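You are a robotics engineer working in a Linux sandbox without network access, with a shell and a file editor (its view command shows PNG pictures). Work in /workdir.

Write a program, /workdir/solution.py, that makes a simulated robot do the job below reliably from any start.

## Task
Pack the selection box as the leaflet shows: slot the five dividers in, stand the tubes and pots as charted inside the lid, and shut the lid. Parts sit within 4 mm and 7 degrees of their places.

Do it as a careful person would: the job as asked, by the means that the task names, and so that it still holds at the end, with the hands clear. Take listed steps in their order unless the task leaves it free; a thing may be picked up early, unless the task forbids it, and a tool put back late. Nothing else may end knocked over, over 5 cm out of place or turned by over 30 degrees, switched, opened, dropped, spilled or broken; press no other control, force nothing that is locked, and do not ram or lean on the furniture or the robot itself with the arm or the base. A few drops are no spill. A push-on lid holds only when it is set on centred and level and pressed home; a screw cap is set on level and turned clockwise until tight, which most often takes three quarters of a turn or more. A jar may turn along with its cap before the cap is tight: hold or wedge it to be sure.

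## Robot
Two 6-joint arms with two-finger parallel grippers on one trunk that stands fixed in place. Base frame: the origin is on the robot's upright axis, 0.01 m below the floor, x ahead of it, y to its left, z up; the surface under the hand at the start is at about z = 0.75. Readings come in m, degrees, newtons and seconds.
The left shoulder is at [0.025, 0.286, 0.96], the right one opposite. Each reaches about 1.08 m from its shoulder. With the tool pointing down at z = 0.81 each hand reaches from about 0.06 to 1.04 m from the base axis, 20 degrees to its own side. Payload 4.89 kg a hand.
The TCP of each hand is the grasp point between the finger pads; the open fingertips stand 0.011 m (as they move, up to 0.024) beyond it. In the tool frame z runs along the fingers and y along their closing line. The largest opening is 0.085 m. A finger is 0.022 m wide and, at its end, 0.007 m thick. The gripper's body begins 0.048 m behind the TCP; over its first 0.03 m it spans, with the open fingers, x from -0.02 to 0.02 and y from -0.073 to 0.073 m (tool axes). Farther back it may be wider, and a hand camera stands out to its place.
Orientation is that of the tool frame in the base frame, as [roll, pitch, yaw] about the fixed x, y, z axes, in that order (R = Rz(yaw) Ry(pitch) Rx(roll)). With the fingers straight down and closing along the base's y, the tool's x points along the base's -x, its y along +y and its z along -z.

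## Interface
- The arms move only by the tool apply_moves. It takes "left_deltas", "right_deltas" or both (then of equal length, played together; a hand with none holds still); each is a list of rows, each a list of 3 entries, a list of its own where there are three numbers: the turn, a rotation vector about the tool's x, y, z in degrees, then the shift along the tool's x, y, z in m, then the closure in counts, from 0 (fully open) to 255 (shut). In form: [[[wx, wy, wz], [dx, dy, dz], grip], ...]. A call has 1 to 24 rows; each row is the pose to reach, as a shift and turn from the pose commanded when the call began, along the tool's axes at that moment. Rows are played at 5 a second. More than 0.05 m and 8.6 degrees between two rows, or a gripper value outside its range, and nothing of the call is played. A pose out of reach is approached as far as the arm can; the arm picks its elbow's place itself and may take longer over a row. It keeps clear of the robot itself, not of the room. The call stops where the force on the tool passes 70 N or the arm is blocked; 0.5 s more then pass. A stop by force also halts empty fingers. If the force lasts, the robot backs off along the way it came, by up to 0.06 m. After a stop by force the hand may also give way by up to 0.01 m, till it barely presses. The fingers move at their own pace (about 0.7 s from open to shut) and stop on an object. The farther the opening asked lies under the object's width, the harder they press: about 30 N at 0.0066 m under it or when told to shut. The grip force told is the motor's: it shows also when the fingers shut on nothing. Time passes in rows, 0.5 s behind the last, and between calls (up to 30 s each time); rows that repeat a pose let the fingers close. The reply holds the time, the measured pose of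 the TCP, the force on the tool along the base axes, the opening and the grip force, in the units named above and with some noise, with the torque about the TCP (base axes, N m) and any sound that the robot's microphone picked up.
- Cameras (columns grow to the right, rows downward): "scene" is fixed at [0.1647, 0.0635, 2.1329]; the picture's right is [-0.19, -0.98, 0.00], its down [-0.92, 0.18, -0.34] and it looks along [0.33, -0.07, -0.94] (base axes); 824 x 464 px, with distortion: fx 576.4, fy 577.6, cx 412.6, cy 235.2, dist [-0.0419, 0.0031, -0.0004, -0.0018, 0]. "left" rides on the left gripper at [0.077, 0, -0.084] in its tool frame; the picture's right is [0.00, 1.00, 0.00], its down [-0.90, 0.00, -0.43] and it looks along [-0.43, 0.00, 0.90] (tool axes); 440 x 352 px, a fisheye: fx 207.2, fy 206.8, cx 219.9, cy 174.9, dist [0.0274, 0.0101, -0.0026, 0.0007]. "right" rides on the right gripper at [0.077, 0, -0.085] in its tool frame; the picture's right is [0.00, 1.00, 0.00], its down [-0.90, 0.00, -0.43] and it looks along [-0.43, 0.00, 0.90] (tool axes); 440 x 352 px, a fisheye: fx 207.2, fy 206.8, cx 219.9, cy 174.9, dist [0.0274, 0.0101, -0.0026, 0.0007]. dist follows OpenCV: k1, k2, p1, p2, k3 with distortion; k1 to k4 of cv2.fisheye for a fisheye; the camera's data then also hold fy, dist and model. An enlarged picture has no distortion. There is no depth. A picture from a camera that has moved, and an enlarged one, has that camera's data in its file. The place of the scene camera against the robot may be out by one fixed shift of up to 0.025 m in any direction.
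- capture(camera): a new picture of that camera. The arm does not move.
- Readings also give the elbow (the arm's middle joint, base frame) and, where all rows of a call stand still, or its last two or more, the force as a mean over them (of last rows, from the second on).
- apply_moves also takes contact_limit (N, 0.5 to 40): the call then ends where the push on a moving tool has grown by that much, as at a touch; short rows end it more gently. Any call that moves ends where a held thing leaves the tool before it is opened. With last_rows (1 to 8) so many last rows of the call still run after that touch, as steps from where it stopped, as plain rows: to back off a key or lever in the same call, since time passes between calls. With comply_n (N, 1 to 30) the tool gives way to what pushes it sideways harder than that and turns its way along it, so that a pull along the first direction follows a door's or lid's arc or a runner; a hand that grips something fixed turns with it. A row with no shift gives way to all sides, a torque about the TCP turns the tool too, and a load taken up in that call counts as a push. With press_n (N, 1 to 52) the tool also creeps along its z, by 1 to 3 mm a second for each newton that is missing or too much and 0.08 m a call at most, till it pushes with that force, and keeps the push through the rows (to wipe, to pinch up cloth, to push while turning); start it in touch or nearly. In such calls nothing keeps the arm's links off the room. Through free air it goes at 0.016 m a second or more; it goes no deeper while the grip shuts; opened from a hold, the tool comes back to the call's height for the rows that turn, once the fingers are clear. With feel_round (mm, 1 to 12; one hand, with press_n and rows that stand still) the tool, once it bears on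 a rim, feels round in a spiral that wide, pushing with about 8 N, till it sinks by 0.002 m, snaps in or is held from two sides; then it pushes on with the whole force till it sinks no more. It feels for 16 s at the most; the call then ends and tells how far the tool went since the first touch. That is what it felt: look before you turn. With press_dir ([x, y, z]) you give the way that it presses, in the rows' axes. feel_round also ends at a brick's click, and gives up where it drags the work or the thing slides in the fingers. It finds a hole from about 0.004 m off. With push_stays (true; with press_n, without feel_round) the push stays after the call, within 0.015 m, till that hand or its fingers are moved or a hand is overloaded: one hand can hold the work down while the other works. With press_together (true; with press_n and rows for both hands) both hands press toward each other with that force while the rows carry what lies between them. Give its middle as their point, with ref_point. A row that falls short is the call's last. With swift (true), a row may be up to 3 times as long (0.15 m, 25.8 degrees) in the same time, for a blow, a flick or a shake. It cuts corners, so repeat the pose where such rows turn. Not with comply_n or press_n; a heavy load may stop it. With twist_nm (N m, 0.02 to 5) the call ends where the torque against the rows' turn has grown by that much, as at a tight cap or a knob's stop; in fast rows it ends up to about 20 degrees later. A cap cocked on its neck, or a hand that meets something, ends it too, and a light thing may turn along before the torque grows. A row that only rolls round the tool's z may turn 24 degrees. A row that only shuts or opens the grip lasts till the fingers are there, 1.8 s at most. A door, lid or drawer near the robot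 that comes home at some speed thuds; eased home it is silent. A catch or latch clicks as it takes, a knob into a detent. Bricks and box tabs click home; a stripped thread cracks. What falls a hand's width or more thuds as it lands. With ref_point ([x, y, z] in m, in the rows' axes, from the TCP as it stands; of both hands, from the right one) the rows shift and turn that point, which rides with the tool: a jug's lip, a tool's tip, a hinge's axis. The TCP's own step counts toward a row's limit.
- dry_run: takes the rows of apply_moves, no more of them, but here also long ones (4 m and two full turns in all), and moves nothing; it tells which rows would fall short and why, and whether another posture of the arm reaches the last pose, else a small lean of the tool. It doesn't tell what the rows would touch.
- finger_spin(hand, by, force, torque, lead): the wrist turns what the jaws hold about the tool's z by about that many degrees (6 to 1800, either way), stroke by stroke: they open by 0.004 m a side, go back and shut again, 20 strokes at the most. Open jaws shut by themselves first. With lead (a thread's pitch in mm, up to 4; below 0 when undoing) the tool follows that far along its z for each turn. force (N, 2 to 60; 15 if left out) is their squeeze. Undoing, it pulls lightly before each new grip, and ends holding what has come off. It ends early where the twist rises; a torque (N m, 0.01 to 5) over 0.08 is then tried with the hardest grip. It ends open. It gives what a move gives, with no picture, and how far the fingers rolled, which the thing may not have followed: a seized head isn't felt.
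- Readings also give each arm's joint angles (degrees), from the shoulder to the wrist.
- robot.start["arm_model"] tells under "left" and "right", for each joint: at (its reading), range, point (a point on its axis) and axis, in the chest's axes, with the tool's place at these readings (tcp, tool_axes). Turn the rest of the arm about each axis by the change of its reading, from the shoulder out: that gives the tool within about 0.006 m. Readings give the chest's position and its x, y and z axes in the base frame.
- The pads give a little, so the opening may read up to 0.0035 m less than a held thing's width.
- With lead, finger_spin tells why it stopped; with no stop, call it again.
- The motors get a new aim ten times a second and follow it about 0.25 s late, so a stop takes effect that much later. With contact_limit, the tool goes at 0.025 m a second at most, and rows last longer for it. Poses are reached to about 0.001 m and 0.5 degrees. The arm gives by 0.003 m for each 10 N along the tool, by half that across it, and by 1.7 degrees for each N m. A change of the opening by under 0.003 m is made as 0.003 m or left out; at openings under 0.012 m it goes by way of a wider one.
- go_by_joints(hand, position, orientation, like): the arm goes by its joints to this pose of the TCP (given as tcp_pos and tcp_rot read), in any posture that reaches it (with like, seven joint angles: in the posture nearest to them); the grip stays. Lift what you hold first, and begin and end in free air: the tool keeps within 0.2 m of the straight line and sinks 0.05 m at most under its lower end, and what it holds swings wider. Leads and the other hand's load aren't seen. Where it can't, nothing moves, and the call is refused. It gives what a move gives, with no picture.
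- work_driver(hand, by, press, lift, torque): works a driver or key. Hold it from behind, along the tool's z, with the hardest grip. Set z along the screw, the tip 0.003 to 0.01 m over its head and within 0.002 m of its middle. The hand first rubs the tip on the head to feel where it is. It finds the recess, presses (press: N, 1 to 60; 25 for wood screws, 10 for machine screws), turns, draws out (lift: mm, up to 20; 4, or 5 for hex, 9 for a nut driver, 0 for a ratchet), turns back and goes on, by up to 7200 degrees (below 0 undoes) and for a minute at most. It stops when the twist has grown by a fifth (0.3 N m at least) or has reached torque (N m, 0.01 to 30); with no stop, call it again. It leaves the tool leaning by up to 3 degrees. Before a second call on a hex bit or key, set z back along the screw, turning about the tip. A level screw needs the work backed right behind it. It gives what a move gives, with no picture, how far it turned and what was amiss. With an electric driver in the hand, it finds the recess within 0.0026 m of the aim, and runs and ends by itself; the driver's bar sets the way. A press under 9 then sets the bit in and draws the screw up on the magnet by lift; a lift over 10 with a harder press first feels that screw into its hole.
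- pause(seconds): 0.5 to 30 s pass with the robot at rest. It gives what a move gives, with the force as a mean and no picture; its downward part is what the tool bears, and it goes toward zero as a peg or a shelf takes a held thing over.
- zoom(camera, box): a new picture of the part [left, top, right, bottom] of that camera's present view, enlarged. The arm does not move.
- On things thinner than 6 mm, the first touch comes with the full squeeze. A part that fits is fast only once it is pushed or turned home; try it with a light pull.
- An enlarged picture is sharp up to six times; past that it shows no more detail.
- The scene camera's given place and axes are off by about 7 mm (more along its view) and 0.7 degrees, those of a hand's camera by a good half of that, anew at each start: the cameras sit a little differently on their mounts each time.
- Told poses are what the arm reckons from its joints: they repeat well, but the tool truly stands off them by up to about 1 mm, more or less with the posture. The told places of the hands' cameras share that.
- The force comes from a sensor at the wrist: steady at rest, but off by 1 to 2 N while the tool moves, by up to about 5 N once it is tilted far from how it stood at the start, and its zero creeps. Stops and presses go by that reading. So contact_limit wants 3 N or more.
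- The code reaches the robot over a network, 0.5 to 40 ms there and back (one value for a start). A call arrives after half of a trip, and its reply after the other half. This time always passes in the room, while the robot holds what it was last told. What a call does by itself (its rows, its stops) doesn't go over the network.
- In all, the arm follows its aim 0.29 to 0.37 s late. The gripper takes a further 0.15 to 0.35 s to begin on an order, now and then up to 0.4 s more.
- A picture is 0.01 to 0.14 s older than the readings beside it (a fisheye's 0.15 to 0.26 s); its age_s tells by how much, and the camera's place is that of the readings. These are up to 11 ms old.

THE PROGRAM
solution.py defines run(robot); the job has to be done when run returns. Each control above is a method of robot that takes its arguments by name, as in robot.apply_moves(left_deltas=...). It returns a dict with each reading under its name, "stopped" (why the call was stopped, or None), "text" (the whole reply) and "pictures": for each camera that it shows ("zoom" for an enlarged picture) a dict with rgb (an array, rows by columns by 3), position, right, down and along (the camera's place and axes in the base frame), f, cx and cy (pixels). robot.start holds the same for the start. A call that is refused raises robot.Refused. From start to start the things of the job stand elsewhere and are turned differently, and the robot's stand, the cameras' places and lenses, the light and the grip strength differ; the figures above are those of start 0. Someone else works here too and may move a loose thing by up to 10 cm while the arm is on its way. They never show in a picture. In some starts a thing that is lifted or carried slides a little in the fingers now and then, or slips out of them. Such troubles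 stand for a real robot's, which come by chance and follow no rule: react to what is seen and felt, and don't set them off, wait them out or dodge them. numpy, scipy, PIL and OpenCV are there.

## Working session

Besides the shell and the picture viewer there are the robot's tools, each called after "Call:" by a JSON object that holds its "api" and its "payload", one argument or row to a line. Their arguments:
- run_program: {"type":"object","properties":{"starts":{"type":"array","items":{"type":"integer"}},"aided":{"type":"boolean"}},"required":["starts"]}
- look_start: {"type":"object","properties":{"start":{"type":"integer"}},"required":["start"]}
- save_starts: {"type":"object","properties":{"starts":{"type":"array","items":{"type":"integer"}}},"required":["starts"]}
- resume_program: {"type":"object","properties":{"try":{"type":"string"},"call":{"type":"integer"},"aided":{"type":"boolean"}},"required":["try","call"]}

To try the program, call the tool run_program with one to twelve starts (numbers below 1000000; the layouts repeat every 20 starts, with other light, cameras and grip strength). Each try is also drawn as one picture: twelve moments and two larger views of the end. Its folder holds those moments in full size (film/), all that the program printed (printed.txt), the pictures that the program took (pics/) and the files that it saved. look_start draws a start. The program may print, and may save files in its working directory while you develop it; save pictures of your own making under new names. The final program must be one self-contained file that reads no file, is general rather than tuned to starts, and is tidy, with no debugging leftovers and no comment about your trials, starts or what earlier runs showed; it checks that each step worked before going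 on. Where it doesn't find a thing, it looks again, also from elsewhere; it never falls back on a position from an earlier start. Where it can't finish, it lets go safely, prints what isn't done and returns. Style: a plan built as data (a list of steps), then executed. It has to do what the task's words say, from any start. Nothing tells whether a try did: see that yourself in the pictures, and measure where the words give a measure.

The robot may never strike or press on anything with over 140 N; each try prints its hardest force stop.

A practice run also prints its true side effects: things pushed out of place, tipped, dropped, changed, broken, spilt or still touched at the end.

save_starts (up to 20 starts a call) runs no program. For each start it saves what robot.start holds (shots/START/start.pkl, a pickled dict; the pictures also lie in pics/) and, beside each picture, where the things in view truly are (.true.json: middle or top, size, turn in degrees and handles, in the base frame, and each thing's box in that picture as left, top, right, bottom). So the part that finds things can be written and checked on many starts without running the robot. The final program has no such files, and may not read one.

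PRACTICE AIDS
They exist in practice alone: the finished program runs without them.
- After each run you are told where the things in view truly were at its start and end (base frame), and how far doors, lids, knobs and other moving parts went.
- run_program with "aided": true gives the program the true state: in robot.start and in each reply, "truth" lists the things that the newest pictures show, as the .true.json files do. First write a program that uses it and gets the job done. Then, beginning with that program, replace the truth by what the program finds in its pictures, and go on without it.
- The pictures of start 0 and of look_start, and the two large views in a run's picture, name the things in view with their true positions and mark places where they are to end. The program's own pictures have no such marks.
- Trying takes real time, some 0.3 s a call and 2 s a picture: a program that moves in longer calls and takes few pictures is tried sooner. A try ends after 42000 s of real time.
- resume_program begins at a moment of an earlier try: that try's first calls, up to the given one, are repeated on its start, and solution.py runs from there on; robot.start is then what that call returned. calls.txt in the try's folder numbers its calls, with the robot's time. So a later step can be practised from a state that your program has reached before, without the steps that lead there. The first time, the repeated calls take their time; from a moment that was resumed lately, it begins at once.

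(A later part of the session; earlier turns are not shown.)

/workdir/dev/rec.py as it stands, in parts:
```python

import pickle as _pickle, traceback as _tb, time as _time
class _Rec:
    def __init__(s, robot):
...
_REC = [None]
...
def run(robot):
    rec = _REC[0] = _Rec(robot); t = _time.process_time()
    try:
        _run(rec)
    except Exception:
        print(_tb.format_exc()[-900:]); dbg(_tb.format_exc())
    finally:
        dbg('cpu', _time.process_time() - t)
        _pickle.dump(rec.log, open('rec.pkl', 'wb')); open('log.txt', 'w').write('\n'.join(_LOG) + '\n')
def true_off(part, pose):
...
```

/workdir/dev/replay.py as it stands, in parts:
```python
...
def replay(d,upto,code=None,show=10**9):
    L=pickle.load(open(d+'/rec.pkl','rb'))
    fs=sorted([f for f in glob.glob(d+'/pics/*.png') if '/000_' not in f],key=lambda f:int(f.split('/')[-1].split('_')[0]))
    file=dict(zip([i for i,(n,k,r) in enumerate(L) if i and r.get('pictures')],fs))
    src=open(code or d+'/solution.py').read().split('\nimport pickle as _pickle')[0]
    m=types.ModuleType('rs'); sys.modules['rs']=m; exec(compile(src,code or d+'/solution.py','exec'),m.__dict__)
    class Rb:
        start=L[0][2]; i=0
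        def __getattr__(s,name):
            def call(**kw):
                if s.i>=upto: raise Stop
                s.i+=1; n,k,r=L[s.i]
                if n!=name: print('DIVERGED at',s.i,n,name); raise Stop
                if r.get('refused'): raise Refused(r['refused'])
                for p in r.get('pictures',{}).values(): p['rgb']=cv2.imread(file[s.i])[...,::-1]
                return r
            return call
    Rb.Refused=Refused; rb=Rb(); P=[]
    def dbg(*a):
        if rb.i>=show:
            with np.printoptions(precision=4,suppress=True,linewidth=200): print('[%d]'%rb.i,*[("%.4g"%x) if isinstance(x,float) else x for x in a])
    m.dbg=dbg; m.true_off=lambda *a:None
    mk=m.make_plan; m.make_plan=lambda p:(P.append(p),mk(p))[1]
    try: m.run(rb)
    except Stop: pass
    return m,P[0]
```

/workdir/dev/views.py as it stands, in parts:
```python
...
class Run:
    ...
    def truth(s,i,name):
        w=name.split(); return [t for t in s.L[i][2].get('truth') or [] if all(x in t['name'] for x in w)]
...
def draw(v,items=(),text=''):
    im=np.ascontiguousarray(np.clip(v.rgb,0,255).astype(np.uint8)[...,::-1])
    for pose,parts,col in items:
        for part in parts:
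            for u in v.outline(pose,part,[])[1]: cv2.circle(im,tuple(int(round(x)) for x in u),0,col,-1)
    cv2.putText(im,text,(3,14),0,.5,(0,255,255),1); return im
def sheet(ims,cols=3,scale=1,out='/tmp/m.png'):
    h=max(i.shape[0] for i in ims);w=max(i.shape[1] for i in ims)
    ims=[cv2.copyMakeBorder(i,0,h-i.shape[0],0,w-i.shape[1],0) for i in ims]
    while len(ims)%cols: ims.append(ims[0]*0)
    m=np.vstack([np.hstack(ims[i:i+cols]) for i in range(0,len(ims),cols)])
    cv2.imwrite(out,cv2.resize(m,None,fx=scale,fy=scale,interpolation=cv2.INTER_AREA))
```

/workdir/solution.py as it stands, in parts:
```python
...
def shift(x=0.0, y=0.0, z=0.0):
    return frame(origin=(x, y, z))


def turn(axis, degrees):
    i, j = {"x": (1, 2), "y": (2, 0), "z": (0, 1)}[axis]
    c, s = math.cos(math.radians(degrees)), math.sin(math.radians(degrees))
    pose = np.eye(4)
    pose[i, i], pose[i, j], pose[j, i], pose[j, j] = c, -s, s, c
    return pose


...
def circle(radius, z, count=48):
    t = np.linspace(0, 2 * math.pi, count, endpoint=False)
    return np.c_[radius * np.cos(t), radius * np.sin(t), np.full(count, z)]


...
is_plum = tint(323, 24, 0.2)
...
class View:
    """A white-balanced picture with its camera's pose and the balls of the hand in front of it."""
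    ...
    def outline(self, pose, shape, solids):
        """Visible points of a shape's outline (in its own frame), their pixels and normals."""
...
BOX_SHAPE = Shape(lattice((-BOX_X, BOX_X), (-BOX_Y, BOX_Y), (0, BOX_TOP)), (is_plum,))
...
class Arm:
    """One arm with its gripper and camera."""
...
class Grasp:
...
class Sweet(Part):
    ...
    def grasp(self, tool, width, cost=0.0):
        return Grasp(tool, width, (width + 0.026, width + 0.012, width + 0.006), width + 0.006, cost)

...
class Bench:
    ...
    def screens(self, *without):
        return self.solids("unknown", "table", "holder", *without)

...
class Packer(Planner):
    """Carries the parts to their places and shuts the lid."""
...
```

Call:
{"api": "run_program", "payload": {
  "starts": [113,118,105,111,115,116,117,119],
  "aided": true
}}

```text
start 113: the program ran to its end; ended at 940 s after 506 calls; force stops 0; side effects: none; picture: runs/012_start113/film.png
truly, at the start (base frame, m): selection box middle [0.81, -0.246, 0.749], turned 83.0 degrees; long divider middle [0.902, 0.038, 0.755], turned -125.0 degrees; short divider middle [0.863, 0.142, 0.755], turned -35.0 degrees; short divider middle [0.839, 0.108, 0.755], turned -35.0 degrees; short divider middle [0.815, 0.075, 0.755], turned -35.0 degrees; short divider middle [0.791, 0.041, 0.755], turned -35.0 degrees; green straw tube middle [0.76, -0.44, 0.755], turned 163.0 degrees; purple straw tube middle [0.497, -0.233, 0.755], turned 32.0 degrees; red straw tube middle [0.446, -0.433, 0.755], turned 106.0 degrees; orange straw tube middle [0.47, -0.366, 0.755], turned 156.0 degrees; yellow straw tube middle [0.706, -0.486, 0.755], turned 59.0 degrees; red sherbet pot middle [0.635, -0.268, 0.754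], turned -47.0 degrees; orange sherbet pot middle [0.692, -0.188, 0.754], turned 8.0 degrees; yellow sherbet pot middle [0.659, -0.351, 0.754], turned -77.0 degrees; green sherbet pot middle [0.827, -0.428, 0.754], turned -65.0 degrees; purple sherbet pot middle [0.61, -0.08, 0.754], turned 161.0 degrees
truly, at the end (base frame, m): selection box middle [0.787, -0.251, 0.749], turned 72.0 degrees; long divider middle [0.788, -0.251, 0.751], turned -108.0 degrees; short divider middle [0.766, -0.317, 0.751], turned -18.0 degrees; short divider middle [0.78, -0.273, 0.751], turned 162.0 degrees; short divider middle [0.794, -0.228, 0.751], turned -18.0 degrees; short divider middle [0.809, -0.183, 0.751], turned -18.0 degrees; green straw tube middle [0.732, -0.331, 0.759], turned 145.0 degrees; purple straw tube middle [0.746, -0.287, 0.759], turned 28.0 degrees; red straw tube middle [0.76, -0.242, 0.759], turned 88.0 degrees; orange straw tube middle [0.776, -0.199, 0.759], turned 157.0 degrees; yellow straw tube middle [0.789, -0.152, 0.759], turned 57.0 degrees; red sherbet pot middle [0.775, -0.344, 0.758], turned -48.0 degrees; orange sherbet pot middle [0.789, -0.301, 0.758], turned -41.0 degrees; yellow sherbet pot middle [0.803, -0.256, 0.758], turned -62.0 degrees; green sherbet pot middle [0.52, -0.27, 0.754], turned -126.0 degrees; purple sherbet pot middle [0.61, -0.08, 0.754], turned 161.0 degrees
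fill cell 3 of the front row: the box is not where it seemed to be
fill cell 4 of the front row: the box is not where it seemed to be
fill cell 4 of the front row: the box is not where it seemed to be
fill cell 4 of the front row: the box is not where it seemed to be
fill cell 4 of the front row: the box is not where it seemed to be
clear the hands: something stands on the spot that seemed bare
Not done: fill cell 4 of the front row; fill cell 5 of the front row; check the packing; shut the lid

start 118: the program ran to its end; ended at 330 s after 197 calls; force stops 0; side effects: gift tube purple is still touched; picture: runs/012_start118/film.png
truly, at the start (base frame, m): selection box middle [0.723, 0.232, 0.756], turned -82.0 degrees; long divider middle [0.744, 0.489, 0.762], turned -109.0 degrees; short divider middle [0.678, 0.577, 0.762], turned -19.0 degrees; short divider middle [0.664, 0.539, 0.762], turned -19.0 degrees; short divider middle [0.651, 0.5, 0.762], turned -19.0 degrees; short divider middle [0.637, 0.461, 0.762], turned -19.0 degrees; green straw tube middle [0.577, -0.03, 0.762], turned 15.0 degrees; red straw tube middle [0.9, 0.057, 0.762], turned 26.0 degrees; orange straw tube middle [1.058, 0.114, 0.762], turned -136.0 degrees; yellow straw tube middle [0.604, 0.248, 0.762], turned 12.0 degrees; red sherbet pot middle [0.665, -0.014, 0.762], turned -100.0 degrees; orange sherbet pot middle [0.822, 0.005, 0.762], turned -146.0 degrees; yellow sherbet pot middle [0.802, 0.074, 0.762], turned 75.0 degrees; green sherbet pot middle [0.577, 0.182, 0.762], turned 90.0 degrees; purple sherbet pot middle [0.859, -0.07, 0.762], turned -13.0 degrees; powder hopper middle [0.855, -0.221, 0.778], turned 13.0 degrees
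truly, at the end (base frame, m): selection box middle [0.725, 0.233, 0.756], turned -82.0 degrees; long divider middle [0.725, 0.233, 0.758], turned -82.0 degrees; short divider middle [0.715, 0.302, 0.758], turned 9.0 degrees; short divider middle [0.722, 0.256, 0.758], turned 8.0 degrees; short divider middle [0.729, 0.21, 0.758], turned 8.0 degrees; short divider middle [0.734, 0.163, 0.758], turned 8.0 degrees; green straw tube middle [0.735, 0.328, 0.766], turned 10.0 degrees; purple straw tube middle [0.861, 0.197, 0.812], turned -93.0 degrees; red straw tube middle [0.9, 0.057, 0.762], turned 26.0 degrees; orange straw tube middle [1.058, 0.114, 0.762], turned -136.0 degrees; yellow straw tube middle [0.604, 0.248, 0.762], turned 12.0 degrees; red sherbet pot middle [0.665, -0.014, 0.762], turned -100.0 degrees; orange sherbet pot middle [0.822, 0.005, 0.762], turned -146.0 degrees; yellow sherbet pot middle [0.802, 0.074, 0.762], turned 75.0 degrees; green sherbet pot middle [0.577, 0.182, 0.762], turned 90.0 degrees; purple sherbet pot middle [0.859, -0.07, 0.762], turned -13.0 degrees
truly, parts that move: selection box lid turns from 0 (shut) to 112 (open) degrees: 112 at the start, 112 to 112.8 on the way, 112.8 at the end
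fill cell 2 of the back row: no clear way for the left hand
fill cell 2 of the back row: no clear way for the left hand
fill cell 2 of the back row: no clear way for the left hand
fill cell 2 of the back row: no clear way for the left hand
clear the hands: no clear way for the left hand
clear the hands: no clear way for the left hand
clear the hands: no clear way for the left hand
clear the hands: no clear way for the left hand
Not done: fill cell 2 of the back row; fill cell 3 of the back row; fill cell 4 of the back row; fill cell 5 of the back row; fill cell 1 of the front row; fill cell 2 of the front row; fill cell 3 of the front row; fill cell 4 of the front row; fill cell 5 of the front row; check the packing; shut the lid

start 105: the program ran to its end; ended at 676 s after 394 calls; force stops 0; side effects: none; picture: runs/012_start105/film.png
truly, at the start (base frame, m): selection box middle [0.588, 0.04, 0.755], turned -57.0 degrees; long divider middle [0.703, 0.314, 0.761], turned -71.0 degrees; short divider middle [0.597, 0.342, 0.761], turned 19.0 degrees; short divider middle [0.61, 0.303, 0.761], turned 19.0 degrees; short divider middle [0.623, 0.264, 0.761], turned 19.0 degrees; short divider middle [0.636, 0.226, 0.761], turned 19.0 degrees; green straw tube middle [0.789, -0.209, 0.761], turned 162.0 degrees; purple straw tube middle [0.802, -0.003, 0.761], turned 89.0 degrees; red straw tube middle [0.588, -0.244, 0.761], turned 23.0 degrees; orange straw tube middle [0.81, -0.059, 0.761], turned -88.0 degrees; yellow straw tube middle [0.581, -0.141, 0.761], turned -83.0 degrees; red sherbet pot middle [0.94, -0.142, 0.76], turned -6.0 degrees; orange sherbet pot middle [0.89, -0.245, 0.76], turned -124.0 degrees; yellow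 sherbet pot middle [0.775, -0.15, 0.76], turned -87.0 degrees; green sherbet pot middle [0.738, 0.002, 0.76], turned 21.0 degrees; purple sherbet pot middle [0.713, -0.236, 0.76], turned -93.0 degrees
truly, at the end (base frame, m): selection box middle [0.588, 0.039, 0.755], turned -57.0 degrees; long divider middle [0.588, 0.04, 0.757], turned -57.0 degrees; short divider middle [0.55, 0.098, 0.757], turned 33.0 degrees; short divider middle [0.575, 0.059, 0.757], turned 33.0 degrees; short divider middle [0.601, 0.019, 0.757], turned 33.0 degrees; short divider middle [0.627, -0.019, 0.757], turned 33.0 degrees; green straw tube middle [0.557, 0.131, 0.765], turned 134.0 degrees; purple straw tube middle [0.584, 0.091, 0.765], turned 137.0 degrees; red straw tube middle [0.608, 0.053, 0.765], turned 26.0 degrees; orange straw tube middle [0.634, 0.012, 0.765], turned -84.0 degrees; yellow straw tube middle [0.659, -0.025, 0.765], turned -80.0 degrees; red sherbet pot middle [0.519, 0.106, 0.764], turned -18.0 degrees; orange sherbet pot middle [0.543, 0.068, 0.764], turned -120.0 degrees; yellow sherbet pot middle [0.57, 0.026, 0.764], turned -84.0 degrees; green sherbet pot middle [0.593, -0.013, 0.764], turned -6.0 degrees; purple sherbet pot middle [0.619, -0.052, 0.764], turned -90.0 degrees
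fill cell 4 of the front row: the box had moved
The box is packed and shut.

start 111: the program ran to its end; ended at 486 s after 280 calls; force stops 0; side effects: gift pot red is still touched; picture: runs/012_start111/film.png
truly, at the start (base frame, m): selection box middle [0.773, 0.111, 0.754], turned -90.0 degrees; long divider middle [0.856, 0.361, 0.76], turned -77.0 degrees; short divider middle [0.753, 0.401, 0.76], turned 13.0 degrees; short divider middle [0.762, 0.361, 0.76], turned 13.0 degrees; short divider middle [0.771, 0.321, 0.76], turned 13.0 degrees; short divider middle [0.78, 0.281, 0.76], turned 13.0 degrees; green straw tube middle [0.929, -0.093, 0.76], turned -53.0 degrees; purple straw tube middle [0.941, 0.188, 0.76], turned 14.0 degrees; red straw tube middle [0.836, -0.081, 0.76], turned 72.0 degrees; orange straw tube middle [0.648, -0.048, 0.76], turned 116.0 degrees; yellow straw tube middle [1.009, -0.117, 0.76], turned -9.0 degrees; red sherbet pot middle [0.901, 0.131, 0.759], turned -136.0 degrees; orange sherbet pot middle [0.748, -0.082, 0.759], turned 51.0 degrees; yellow sherbet pot middle [0.898, -0.015, 0.759], turned -98.0 degrees; green sherbet pot middle [0.667, 0.041, 0.759], turned 133.0 degrees; purple sherbet pot middle [0.594, -0.185, 0.759], turned -56.0 degrees
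truly, at the end (base frame, m): selection box middle [0.774, 0.111, 0.754], turned -90.0 degrees; long divider middle [0.774, 0.111, 0.756], turned -89.0 degrees; short divider middle [0.773, 0.181, 0.756], turned 0.0 degrees; short divider middle [0.774, 0.135, 0.756], turned 0.0 degrees; short divider middle [0.774, 0.088, 0.756], turned 0.0 degrees; short divider middle [0.774, 0.04, 0.756], turned 0.0 degrees; green straw tube middle [0.796, 0.205, 0.764], turned -68.0 degrees; purple straw tube middle [0.798, 0.157, 0.764], turned 15.0 degrees; red straw tube middle [0.797, 0.109, 0.764], turned 74.0 degrees; orange straw tube middle [0.798, 0.064, 0.764], turned 116.0 degrees; yellow straw tube middle [0.799, 0.017, 0.764], turned -9.0 degrees; red sherbet pot middle [0.92, 0.131, 0.809], turned -136.0 degrees; orange sherbet pot middle [0.748, -0.082, 0.759], turned 51.0 degrees; yellow sherbet pot middle [0.898, -0.015, 0.759], turned -98.0 degrees; green sherbet pot middle [0.667, 0.041, 0.759], turned 133.0 degrees; purple sherbet pot middle [0.594, -0.185, 0.759], turned -56.0 degrees
fill cell 1 of the front row: no clear way for the left hand
fill cell 1 of the front row: no clear way for the left hand
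fill cell 1 of the front row: no clear way for the left hand
fill cell 1 of the front row: no clear way for the left hand
clear the hands: no clear way for the left hand
clear the hands: no clear way for the left hand
clear the hands: no clear way for the left hand
clear the hands: no clear way for the left hand
Not done: fill cell 1 of the front row; fill cell 2 of the front row; fill cell 3 of the front row; fill cell 4 of the front row; fill cell 5 of the front row; check the packing; shut the lid

start 115: the program ran to its end; ended at 689 s after 390 calls; force stops 0; side effects: none; picture: runs/012_start115/film.png
truly, at the start (base frame, m): selection box middle [0.773, -0.093, 0.751], turned 82.0 degrees; long divider middle [0.882, 0.214, 0.757], turned -83.0 degrees; short divider middle [0.783, 0.264, 0.757], turned 7.0 degrees; short divider middle [0.788, 0.224, 0.757], turned 7.0 degrees; short divider middle [0.793, 0.183, 0.757], turned 7.0 degrees; short divider middle [0.798, 0.142, 0.757], turned 7.0 degrees; green straw tube middle [0.6, -0.007, 0.757], turned -152.0 degrees; purple straw tube middle [0.813, -0.36, 0.757], turned -10.0 degrees; red straw tube middle [0.898, -0.051, 0.757], turned 38.0 degrees; orange straw tube middle [0.938, -0.298, 0.757], turned -27.0 degrees; yellow straw tube middle [0.777, -0.265, 0.757], turned 68.0 degrees; red sherbet pot middle [0.897, -0.191, 0.756], turned -12.0 degrees; orange sherbet pot middle [0.559, -0.155, 0.756], turned -2.0 degrees; yellow sherbet pot middle [0.877, -0.357, 0.756], turned 119.0 degrees; green sherbet pot middle [0.598, -0.242, 0.756], turned -95.0 degrees; purple sherbet pot middle [0.643, -0.158, 0.756], turned -76.0 degrees
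truly, at the end (base frame, m): selection box middle [0.774, -0.091, 0.751], turned 82.0 degrees; long divider middle [0.774, -0.091, 0.753], turned -98.0 degrees; short divider middle [0.764, -0.161, 0.753], turned -8.0 degrees; short divider middle [0.771, -0.114, 0.753], turned -8.0 degrees; short divider middle [0.777, -0.068, 0.753], turned -8.0 degrees; short divider middle [0.783, -0.022, 0.753], turned -8.0 degrees; green straw tube middle [0.738, -0.18, 0.761], turned -145.0 degrees; purple straw tube middle [0.743, -0.135, 0.761], turned 42.0 degrees; red straw tube middle [0.749, -0.087, 0.761], turned 45.0 degrees; orange straw tube middle [0.755, -0.042, 0.761], turned -20.0 degrees; yellow straw tube middle [0.763, 0.004, 0.761], turned 74.0 degrees; red sherbet pot middle [0.785, -0.188, 0.76], turned -6.0 degrees; orange sherbet pot middle [0.79, -0.142, 0.76], turned 7.0 degrees; yellow sherbet pot middle [0.797, -0.094, 0.76], turned 127.0 degrees; green sherbet pot middle [0.804, -0.048, 0.76], turned -88.0 degrees
fill cell 3 of the front row: the yellow pot slipped out of the fingers
fill cell 5 of the front row: the box had moved
The box is packed and shut.

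start 116: the program ran to its end; ended at 680 s after 385 calls; force stops 0; side effects: none; picture: runs/012_start116/film.png
truly, at the start (base frame, m): selection box middle [0.708, 0.041, 0.753], turned 98.0 degrees; long divider middle [0.666, 0.311, 0.759], turned -88.0 degrees; short divider middle [0.572, 0.369, 0.759], turned 2.0 degrees; short divider middle [0.574, 0.328, 0.759], turned 2.0 degrees; short divider middle [0.575, 0.287, 0.759], turned 2.0 degrees; short divider middle [0.577, 0.246, 0.759], turned 2.0 degrees; green straw tube middle [0.447, -0.198, 0.759], turned -104.0 degrees; purple straw tube middle [0.821, -0.078, 0.759], turned -37.0 degrees; red straw tube middle [0.62, -0.331, 0.759], turned 52.0 degrees; orange straw tube middle [0.56, 0.065, 0.759], turned 37.0 degrees; yellow straw tube middle [0.757, -0.207, 0.759], turned 52.0 degrees; red sherbet pot middle [0.618, -0.224, 0.758], turned -173.0 degrees; orange sherbet pot middle [0.58, -0.099, 0.758], turned -136.0 degrees; yellow sherbet pot middle [0.819, -0.206, 0.758], turned -92.0 degrees; green sherbet pot middle [0.832, -0.009, 0.758], turned -16.0 degrees; purple sherbet pot middle [0.819, -0.139, 0.758], turned 49.0 degrees
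truly, at the end (base frame, m): selection box middle [0.708, 0.039, 0.753], turned 98.0 degrees; long divider middle [0.708, 0.039, 0.755], turned -82.0 degrees; short divider middle [0.717, -0.03, 0.755], turned 8.0 degrees; short divider middle [0.711, 0.016, 0.755], turned 8.0 degrees; short divider middle [0.704, 0.063, 0.755], turned 8.0 degrees; short divider middle [0.698, 0.11, 0.755], turned 8.0 degrees; green straw tube middle [0.697, -0.056, 0.763], turned -111.0 degrees; purple straw tube middle [0.69, -0.011, 0.763], turned -31.0 degrees; red straw tube middle [0.684, 0.036, 0.763], turned 45.0 degrees; orange straw tube middle [0.678, 0.082, 0.763], turned 60.0 degrees; yellow straw tube middle [0.671, 0.129, 0.763], turned 60.0 degrees; red sherbet pot middle [0.745, -0.05, 0.762], turned 179.0 degrees; orange sherbet pot middle [0.738, -0.003, 0.762], turned -114.0 degrees; yellow sherbet pot middle [0.732, 0.042, 0.762], turned -83.0 degrees; green sherbet pot middle [0.724, 0.089, 0.762], turned -22.0 degrees; purple sherbet pot middle [0.719, 0.136, 0.762], turned 41.0 degrees
fill cell 2 of the back row: the fingers missed the purple tube
fill cell 4 of the front row: the box had moved
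The box is packed and shut.

start 117: the program ran to its end; ended at 682 s after 410 calls; force stops 0; side effects: none; picture: runs/012_start117/film.png
truly, at the start (base frame, m): selection box middle [0.626, 0.074, 0.756], turned -79.0 degrees; long divider middle [0.721, 0.319, 0.762], turned -91.0 degrees; short divider middle [0.631, 0.382, 0.762], turned -1.0 degrees; short divider middle [0.63, 0.341, 0.762], turned -1.0 degrees; short divider middle [0.629, 0.3, 0.762], turned -1.0 degrees; short divider middle [0.628, 0.259, 0.762], turned -1.0 degrees; green straw tube middle [0.511, 0.008, 0.762], turned -91.0 degrees; purple straw tube middle [0.586, -0.161, 0.762], turned 23.0 degrees; red straw tube middle [0.755, -0.259, 0.762], turned -68.0 degrees; orange straw tube middle [0.687, -0.229, 0.762], turned -16.0 degrees; yellow straw tube middle [0.74, -0.085, 0.762], turned -57.0 degrees; red sherbet pot middle [0.601, -0.274, 0.762], turned 38.0 degrees; yellow sherbet pot middle [0.816, -0.089, 0.762], turned -162.0 degrees; green sherbet pot middle [0.646, -0.121, 0.762], turned -118.0 degrees; purple sherbet pot middle [0.787, 0.104, 0.762], turned -127.0 degrees; selection box lid middle [0.707, 0.09, 0.811], turned to 112.0 degrees (shut 0.0, open 112.0)
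truly, at the end (base frame, m): selection box middle [0.626, 0.074, 0.756], turned -78.0 degrees; long divider middle [0.626, 0.074, 0.758], turned -78.0 degrees; short divider middle [0.612, 0.142, 0.758], turned 12.0 degrees; short divider middle [0.621, 0.097, 0.758], turned 12.0 degrees; short divider middle [0.631, 0.051, 0.758], turned 11.0 degrees; short divider middle [0.64, 0.005, 0.758], turned 12.0 degrees; green straw tube middle [0.63, 0.17, 0.766], turned -94.0 degrees; purple straw tube middle [0.64, 0.125, 0.766], turned 19.0 degrees; red straw tube middle [0.649, 0.077, 0.766], turned -72.0 degrees; orange straw tube middle [0.658, 0.032, 0.766], turned -19.0 degrees; yellow straw tube middle [0.668, -0.012, 0.766], turned -75.0 degrees; red sherbet pot middle [0.586, 0.162, 0.766], turned 36.0 degrees; orange sherbet pot middle [0.593, 0.116, 0.766], turned 4.0 degrees; yellow sherbet pot middle [0.604, 0.07, 0.766], turned 179.0 degrees; green sherbet pot middle [0.615, 0.021, 0.766], turned -121.0 degrees; purple sherbet pot middle [0.622, -0.024, 0.766], turned -160.0 degrees
truly, parts that move: selection box lid turns from 0 (shut) to 112 (open) degrees: 112 at the start, 112 to 113 on the way, 113 at the end
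fill cell 5 of the front row: the purple pot does not go down into its place
fill cell 5 of the front row: the box had moved
shut the lid: not everything is in the box
shut the lid: not everything is in the box
Not done: shut the lid

start 119: the program ran to its end; ended at 412 s after 237 calls; force stops 0; side effects: gift tube purple is still touched; picture: runs/012_start119/film.png
truly, at the start (base frame, m): selection box middle [0.635, -0.1, 0.758], turned -92.0 degrees; long divider middle [0.704, 0.176, 0.764], turned -73.0 degrees; short divider middle [0.598, 0.208, 0.764], turned 17.0 degrees; short divider middle [0.61, 0.169, 0.764], turned 17.0 degrees; short divider middle [0.622, 0.129, 0.764], turned 17.0 degrees; short divider middle [0.634, 0.09, 0.764], turned 17.0 degrees; green straw tube middle [0.74, -0.388, 0.764], turned 122.0 degrees; red straw tube middle [0.537, -0.046, 0.764], turned 140.0 degrees; orange straw tube middle [0.425, -0.26, 0.764], turned -73.0 degrees; red sherbet pot middle [0.659, -0.331, 0.764], turned 58.0 degrees; orange sherbet pot middle [0.596, -0.37, 0.764], turned -27.0 degrees; yellow sherbet pot middle [0.532, -0.228, 0.764], turned -10.0 degrees; green sherbet pot middle [0.579, -0.293, 0.764], turned -106.0 degrees; purple sherbet pot middle [0.805, -0.213, 0.764], turned 40.0 degrees; divider holder middle [0.645, 0.158, 0.75], turned -73.0 degrees; selection box lid middle [0.718, -0.102, 0.813], turned to 112.0 degrees (shut 0.0, open 112.0)
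truly, at the end (base frame, m): selection box middle [0.636, -0.097, 0.758], turned -92.0 degrees; long divider middle [0.636, -0.097, 0.76], turned -92.0 degrees; short divider middle [0.639, -0.027, 0.76], turned -2.0 degrees; short divider middle [0.637, -0.074, 0.76], turned -2.0 degrees; short divider middle [0.635, -0.12, 0.76], turned -2.0 degrees; short divider middle [0.633, -0.168, 0.76], turned -2.0 degrees; green straw tube middle [0.662, -0.005, 0.768], turned 120.0 degrees; purple straw tube middle [0.763, 0.003, 0.814], turned 11.0 degrees; red straw tube middle [0.537, -0.046, 0.764], turned 140.0 degrees; orange straw tube middle [0.425, -0.26, 0.764], turned -73.0 degrees; yellow straw tube middle [0.738, -0.082, 0.764], turned -98.0 degrees; red sherbet pot middle [0.659, -0.331, 0.764], turned 58.0 degrees; orange sherbet pot middle [0.596, -0.37, 0.764], turned -27.0 degrees; yellow sherbet pot middle [0.532, -0.228, 0.764], turned -10.0 degrees; green sherbet pot middle [0.579, -0.293, 0.764], turned -106.0 degrees; purple sherbet pot middle [0.805, -0.213, 0.764], turned 40.0 degrees
truly, parts that move: selection box lid turns from 0 (shut) to 112 (open) degrees: 112 at the start, 112 to 113.9 on the way, 113.9 at the end
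slot in short divider 3: the short divider slipped out of the fingers
slot in short divider 4: the short divider slipped out of the fingers
fill cell 2 of the back row: no clear way for the left hand
fill cell 2 of the back row: no clear way for the left hand
fill cell 2 of the back row: no clear way for the left hand
fill cell 2 of the back row: no clear way for the left hand
clear the hands: no clear way for the left hand
clear the hands: no clear way for the left hand
clear the hands: no clear way for the left hand
clear the hands: no clear way for the left hand
Not done: fill cell 2 of the back row; fill cell 3 of the back row; fill cell 4 of the back row; fill cell 5 of the back row; fill cell 1 of the front row; fill cell 2 of the front row; fill cell 3 of the front row; fill cell 4 of the front row; fill cell 5 of the front row; check the packing; shut the lid
```

```bash
cd /workdir && python3 dev/ev.py runs/012_start1{13,15,16,17,19,05} | grep -v 'no clear' | cut -c1-140; grep -h "leaflet" runs/012*/log.txt | paste - -; for s in 105 113 115 116 117; do echo $s; grep fit_box runs/012_start$s/log.txt | awk '$(NF-1)<0.8' | head -8; done
```

```text
== runs/012_start113
  82 seat [ 0.1655 -0.1229  7.5457] 0.0023
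  88 pressed 12.35
  89 PLACED long divider [ 1.6  0.2 13.9] tilt 7 False
  102 LOCATE long divider 2017 0.7906 355 [2.8, 92.1] 7.303 TRUE [-1.   0.7 -0.1] tilt 7
  116 seat [ 0.4309  0.4518 20.9013] 0.0023
  124 PLACED long divider [ 2.5  0.4 -0.1] tilt 0 True
  134 HANDOVER left [ 0.58   -0.17    0.8131] [0.0239 0.     0.0376]
  140 in_hand short divider [ 6.6006 -0.0925  2.236 ] 2.637 0.2557 56 was [ 1.5 -0.1  0.8] tilt 24 TRUE [-4.5 -0.  -1.2] tilt 24
  178 seat [ 0.7359 -0.5494 16.7557] 0.0023
  288 MOVED orange tube
  405 FAIL fill cell 3 of the front row the box is not where it seemed to be
  415 selection box shifted [-15.  -3.   0.] in apply_moves
  430 FAIL fill cell 4 of the front row the box is not where it seemed to be
  434 selection box shifted [-7.  0.  0.] in apply_moves
  449 FAIL fill cell 4 of the front row the box is not where it seemed to be
  468 FAIL fill cell 4 of the front row the box is not where it seemed to be
  487 FAIL fill cell 4 of the front row the box is not where it seemed to be
  487 ASIDE green pot [ 0.64   -0.19    0.7331] 0 0.2
  488 selection box shifted [-21.   6.  27.] in apply_moves
  491 selection box shifted [-4.  1.  2.] in apply_moves limit
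  493 selection box shifted [-9.  3.  8.] in apply_moves limit
  493 seat [-0.601   0.6089 22.3351] 0.0324
  494 selection box shifted [ 21.  -6. -16.] in apply_moves
  495 selection box shifted [ 12.  -5. -21.] in apply_moves
  497 FAIL clear the hands something stands on the spot that seemed bare
  497 ASIDE green pot [ 0.52   -0.27    0.7331] 0 2.078
  506 cpu 50
== runs/012_start115
  72 seat [-0.0105 -0.0352  6.7228] 0.0024
  275 PLACED red pot [-0.3 -2.4  0.1] tilt 0 True
  300 FAIL fill cell 3 of the front row the yellow pot slipped out of the fingers
  339 PLACED green pot [ 2.4 -2.   0.1] tilt 0 True
  365 FAIL fill cell 5 of the front row the box had moved
  390 cpu 34.33
== runs/012_start116
  73 seat [-0.424   0.1546 19.6785] 0.0024
  192 FAIL fill cell 2 of the back row the fingers missed the purple tube
  317 in_hand yellow pot [-0.3752 -0.0412  0.6679] 1.447 0.9892 92 was [ 1.7 -1.3  0.4] tilt 0 TRUE [ 2.6 -1.4 -0.4] tilt 0
  324 PLACED yellow pot [-2.6 -2.1 -0.2] tilt 0 True
  335 in_hand green pot [-0.1846 -0.0928  0.3941] 1.246 0.9894 93 was [ 2.2 -0.7 -0.5] tilt 0 TRUE [ 2.8 -0.6 -1. ] tilt 0
  350 FAIL fill cell 4 of the front row the box had moved
  385 cpu 36.3
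== runs/012_start117
  294 in_hand orange pot [ 2.5631  0.576  -1.4937] 2.125 0.9032 112 was [ 1.5  0.2 -1.2] tilt 0 TRUE [-0.3 -0.4  0.4] tilt 0
  352 seat [ 0.1966  0.2296 28.1814] 0.0325
  353 FAIL fill cell 5 of the front row the purple pot does not go down into its place
  366 FAIL fill cell 5 of the front row the box had moved
  381 PLACED purple pot [ 2.3 -0.1 -0.4] tilt 0 True
  384 INSPECT [2.4, 1.4, None, None, None, None, 5.0, 2.6, 1.3, 0.8]
  409 FAIL shut the lid not everything is in the box
  409 FAIL shut the lid not everything is in the box
  410 cpu 39.12
== runs/012_start119
  73 in_hand long divider [ 0.0245 -0.0675 -0.0315] 0.2647 0.7812 75 was [ 1.   0.4 -4.3] tilt 4 TRUE [ 1.   0.5 -4.3] tilt 4
  131 FAIL slot in short divider 3 the short divider slipped out of the fingers
  144 LOCATE short divider 349.4 0.6625 318 [0.6, 0.9] 0.624 TRUE [ 0.7 -0.3  0.6] tilt 0
  173 FAIL slot in short divider 4 the short divider slipped out of the fingers
  185 LOCATE short divider 506.5 0.7431 269 [79.6, 4.2] 0.3273 TRUE [-0.7 -0.5  0.2] tilt 0
  237 ASIDE purple tube [ 0.5    -0.29    0.7431] 0 24.1
  237 ASIDE purple tube [ 0.5    -0.29    0.7431] 0 24.1
  237 ASIDE purple tube [ 0.5    -0.29    0.7431] 0 24.1
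  237 ASIDE purple tube [ 0.5    -0.29    0.7431] 0 24.1
  237 cpu 30.06
== runs/012_start105
  351 FAIL fill cell 4 of the front row the box had moved
  394 cpu 37.1
[0] search leaflet [0.888 0.126] 4 0.9759	[4] leaflet [0.888 0.126] 4 1.01
[0] search leaflet [0.996 0.142] 4 0.9311	[4] leaflet [0.996 0.146] 0 0.9972
[0] search leaflet [ 0.944 -0.25 ] -20 0.7975	[4] leaflet [ 0.936 -0.246] -16 0.9274
[0] search leaflet [ 0.956 -0.038] 0 0.8898	[4] leaflet [ 0.952 -0.026] -4 0.9722
[0] search leaflet [0.876 0.066] 4 0.8055	[4] leaflet [0.868 0.07 ] 6 0.9581
[0] search leaflet [0.868 0.038] 4 0.9146	[4] leaflet [0.868 0.042] 6 0.9556
[0] search leaflet [0.964 0.326] 12 0.4596	[4] leaflet [0.904 0.378] 12 0.9412
[0] search leaflet [ 0.868 -0.038] -4 0.8825	[4] leaflet [ 0.872 -0.058] -2 0.9398
105
[345] fit_box [-4.7903  0.449   0.    ] 0.01727 0.4344 53
[345] fit_box [2.4082 0.3838 0.    ] 0.02572 0.4701 55
113
[121] fit_box [-3.3124 -0.2584  0.    ] -0.2204 0.7431 81
[379] fit_box [-0.6091  0.266   0.    ] 0.2203 0.7143 30
[388] fit_box [-3.1541  2.0548  0.    ] 0.4815 0.4767 41
[388] fit_box [-3.1441  3.5519  0.    ] 0.5309 0.5714 24
[405] fit_box [ 7.2917 -2.9145  0.    ] 5.338 0.5366 66
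[405] fit_box [0.1023 0.097  0.    ] 0.1058 0.5312 85
[414] fit_box [0.5487 5.4981 0.    ] 0.07352 0.5618 50
[414] fit_box [0.5262 5.5289 0.    ] 0.03125 0.5843 52
115
[212] fit_box [0.3284 0.3547 0.    ] 0.04728 0.7679 43
[348] fit_box [ 5.707  -5.6289  0.    ] 2.727 0.55 44
[348] fit_box [ 7.8841 -0.2436  0.    ] -0.3116 0.4 24
116
[78] fit_box [-1.5393  0.005   0.    ] 0.05054 0.7885 82
[333] fit_box [1.1637 0.5569 0.    ] -0.1868 0.7765 66
[342] fit_box [3.7989 2.7305 0.    ] -0.9437 0.6562 42
[342] fit_box [3.7961 2.7423 0.    ] -0.9611 0.6364 42
117
[338] fit_box [ 1.7465 -0.1233  0.    ] 0.004768 0.7879 78
[347] fit_box [ 0.0005 -0.3214  0.    ] -0.06069 0.7333 55
[356] fit_box [ 0.0007 -0.0804  0.    ] 0.01923 0.6667 50
[356] fit_box [ 0.0011 -0.081   0.    ] 0.02445 0.6667 50
```

```bash
cd /workdir && cat > dev/t8.py <<'E'
# collects all fit_outline calls of recorded runs -> /tmp/fits/RUN.pkl
from replay import *
import os
os.makedirs('/tmp/fits',exist_ok=True)
for d in sys.argv[1:]:
    L=pickle.load(open(d+'/rec.pkl','rb'))
    src=open(d+'/solution.py').read().split('\nimport pickle as _pickle')[0]
    src+='''
GOT={}; _pic=Arm.picture; _PK=[]
_in=Packer.__init__
def init(s,r): _in(s,r); _PK.append(s)
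Packer.__init__=init
def picture(s,*a,**k):
    v=_pic(s,*a,**k); p=_PK[0]
    GOT[s.robot.i]=dict(arm=s.name,gains=s.gains,mount=s.mount,screen=v.screen,box=p.box,holder=p.holder,leaflet=p.leaflet,table=p.table,poses=[x.pose for x in p.parts],packed=[x.packed for x in p.parts],places=[x.place for x in p.parts],load=s.load and p.parts.index(s.load),grasp=s.load and dict(s.grasp.__dict__),pose=s.pose,caller=[sys._getframe(j).f_code.co_name for j in (1,2)])
    return v
import sys
Arm.picture=picture
'''
    f='/tmp/rs%d.py'%os.getpid(); open(f,'w').write(src)
    m,p=replay(d,len(L)-1,f)
    pickle.dump(m.GOT,open(d+'/snap.pkl','wb'))
E
(python3 dev/t8.py runs/012_start1{13,15,16} > /dev/null & python3 dev/t8.py runs/012_start1{17,05,11} runs/011_start1{07,14} >/dev/null; wait)
cat >> dev/rec.py <<'E'
import sys as _sys
_SNAP = {}; _pic = Arm.picture; _PK = []; _in = Packer.__init__
def _init(s, r): _in(s, r); _PK.append(s)
Packer.__init__ = _init
def _picture(s, *a, **k):
    v = _pic(s, *a, **k); p = _PK[0]
    _SNAP[len(_REC[0].log) - 1] = dict(arm=s.name, gains=s.gains, mount=s.mount, screen=v.screen, box=p.box, holder=p.holder, leaflet=p.leaflet, table=p.table, poses=[x.pose for x in p.parts], packed=[x.packed for x in p.parts], places=[x.place for x in p.parts], load=s.load and p.parts.index(s.load), grasp=s.load and dict(s.grasp.__dict__), pose=s.pose, caller=[_sys._getframe(j).f_code.co_name for j in (1, 2)])
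    return v
Arm.picture = _picture
E
sed -i "s/_pickle.dump(rec.log, open('rec.pkl', 'wb'));/_pickle.dump(rec.log, open('rec.pkl', 'wb')); _pickle.dump(_SNAP, open('snap.pkl', 'wb'));/" dev/rec.py
cat >> dev/views.py <<'E'
def state(r,i):
    """(packer, arm, view) as they were at picture i"""
    if not hasattr(r,'snap'): r.snap=pickle.load(open(r.d+'/snap.pkl','rb')); r.packer=Packer(r.robot)
    g=r.snap[i]; p=r.packer; p.box,p.holder,p.leaflet,p.table=g['box'],g['holder'],g['leaflet'],g['table']
    for x,a,b,c in zip(p.parts,g['poses'],g['packed'],g['places']): x.pose,x.packed,x.place=a,b,c
    for a in p.arms: a.load=None; a.reading=r.L[i-1][2]; a.aim=a.pose
    a=p.arms[g['arm']=='right']; a.gains,a.mount=g['gains'],g['mount']
    if g['grasp']: a.load=p.parts[g['load']]; a.grasp=Grasp(**g['grasp'])
    pic=dict(list(r.L[i][2]['pictures'].values())[0]); pic['rgb']=cv2.imread(r.file[i])[...,::-1]
    return p,a,View(pic,a.gains,a.mount,g['screen'])
def true_box(r,i):
    while not [t for t in r.truth(i,'selection box') if 'yaw' in t]: i-=1
    b=[t for t in r.truth(i,'selection box') if 'yaw' in t][0]; return shift(*b['centre'][:2],b['foot_top_z'][0])@turn('z',b['yaw'])
E
cat > dev/t7.py <<'E'
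from views import *
ims=[]
for s,i in ((105,345),(113,388),(113,405),(115,348),(116,342),(117,356)):
    r=Run(f'runs/012_start{s}'); p,a,v=state(r,i); print(a.gains)
    im=draw(v,text=f'{s} {i}'); m=im.copy(); m[is_plum(v.smooth)]=(255,200,0)
    for u in v.outline(true_box(r,i),BOX_SHAPE,p.screens("box",*p.dividers))[1]: cv2.circle(im,tuple(int(round(x)) for x in u),1,(0,255,0),-1)
    ims+=[im,m]
sheet(ims,4)
E
python3 dev/t7.py
```

```text
[0.9392842 0.9935224 1.0760632]
[1.0223815  0.96875674 1.0128042 ]
[1.0223815  0.96875674 1.0128042 ]
[0.9889884 0.9828952 1.0276237]
[0.9745519 0.983888  1.0452454]
[0.99091357 1.0021671  1.0078912 ]
```

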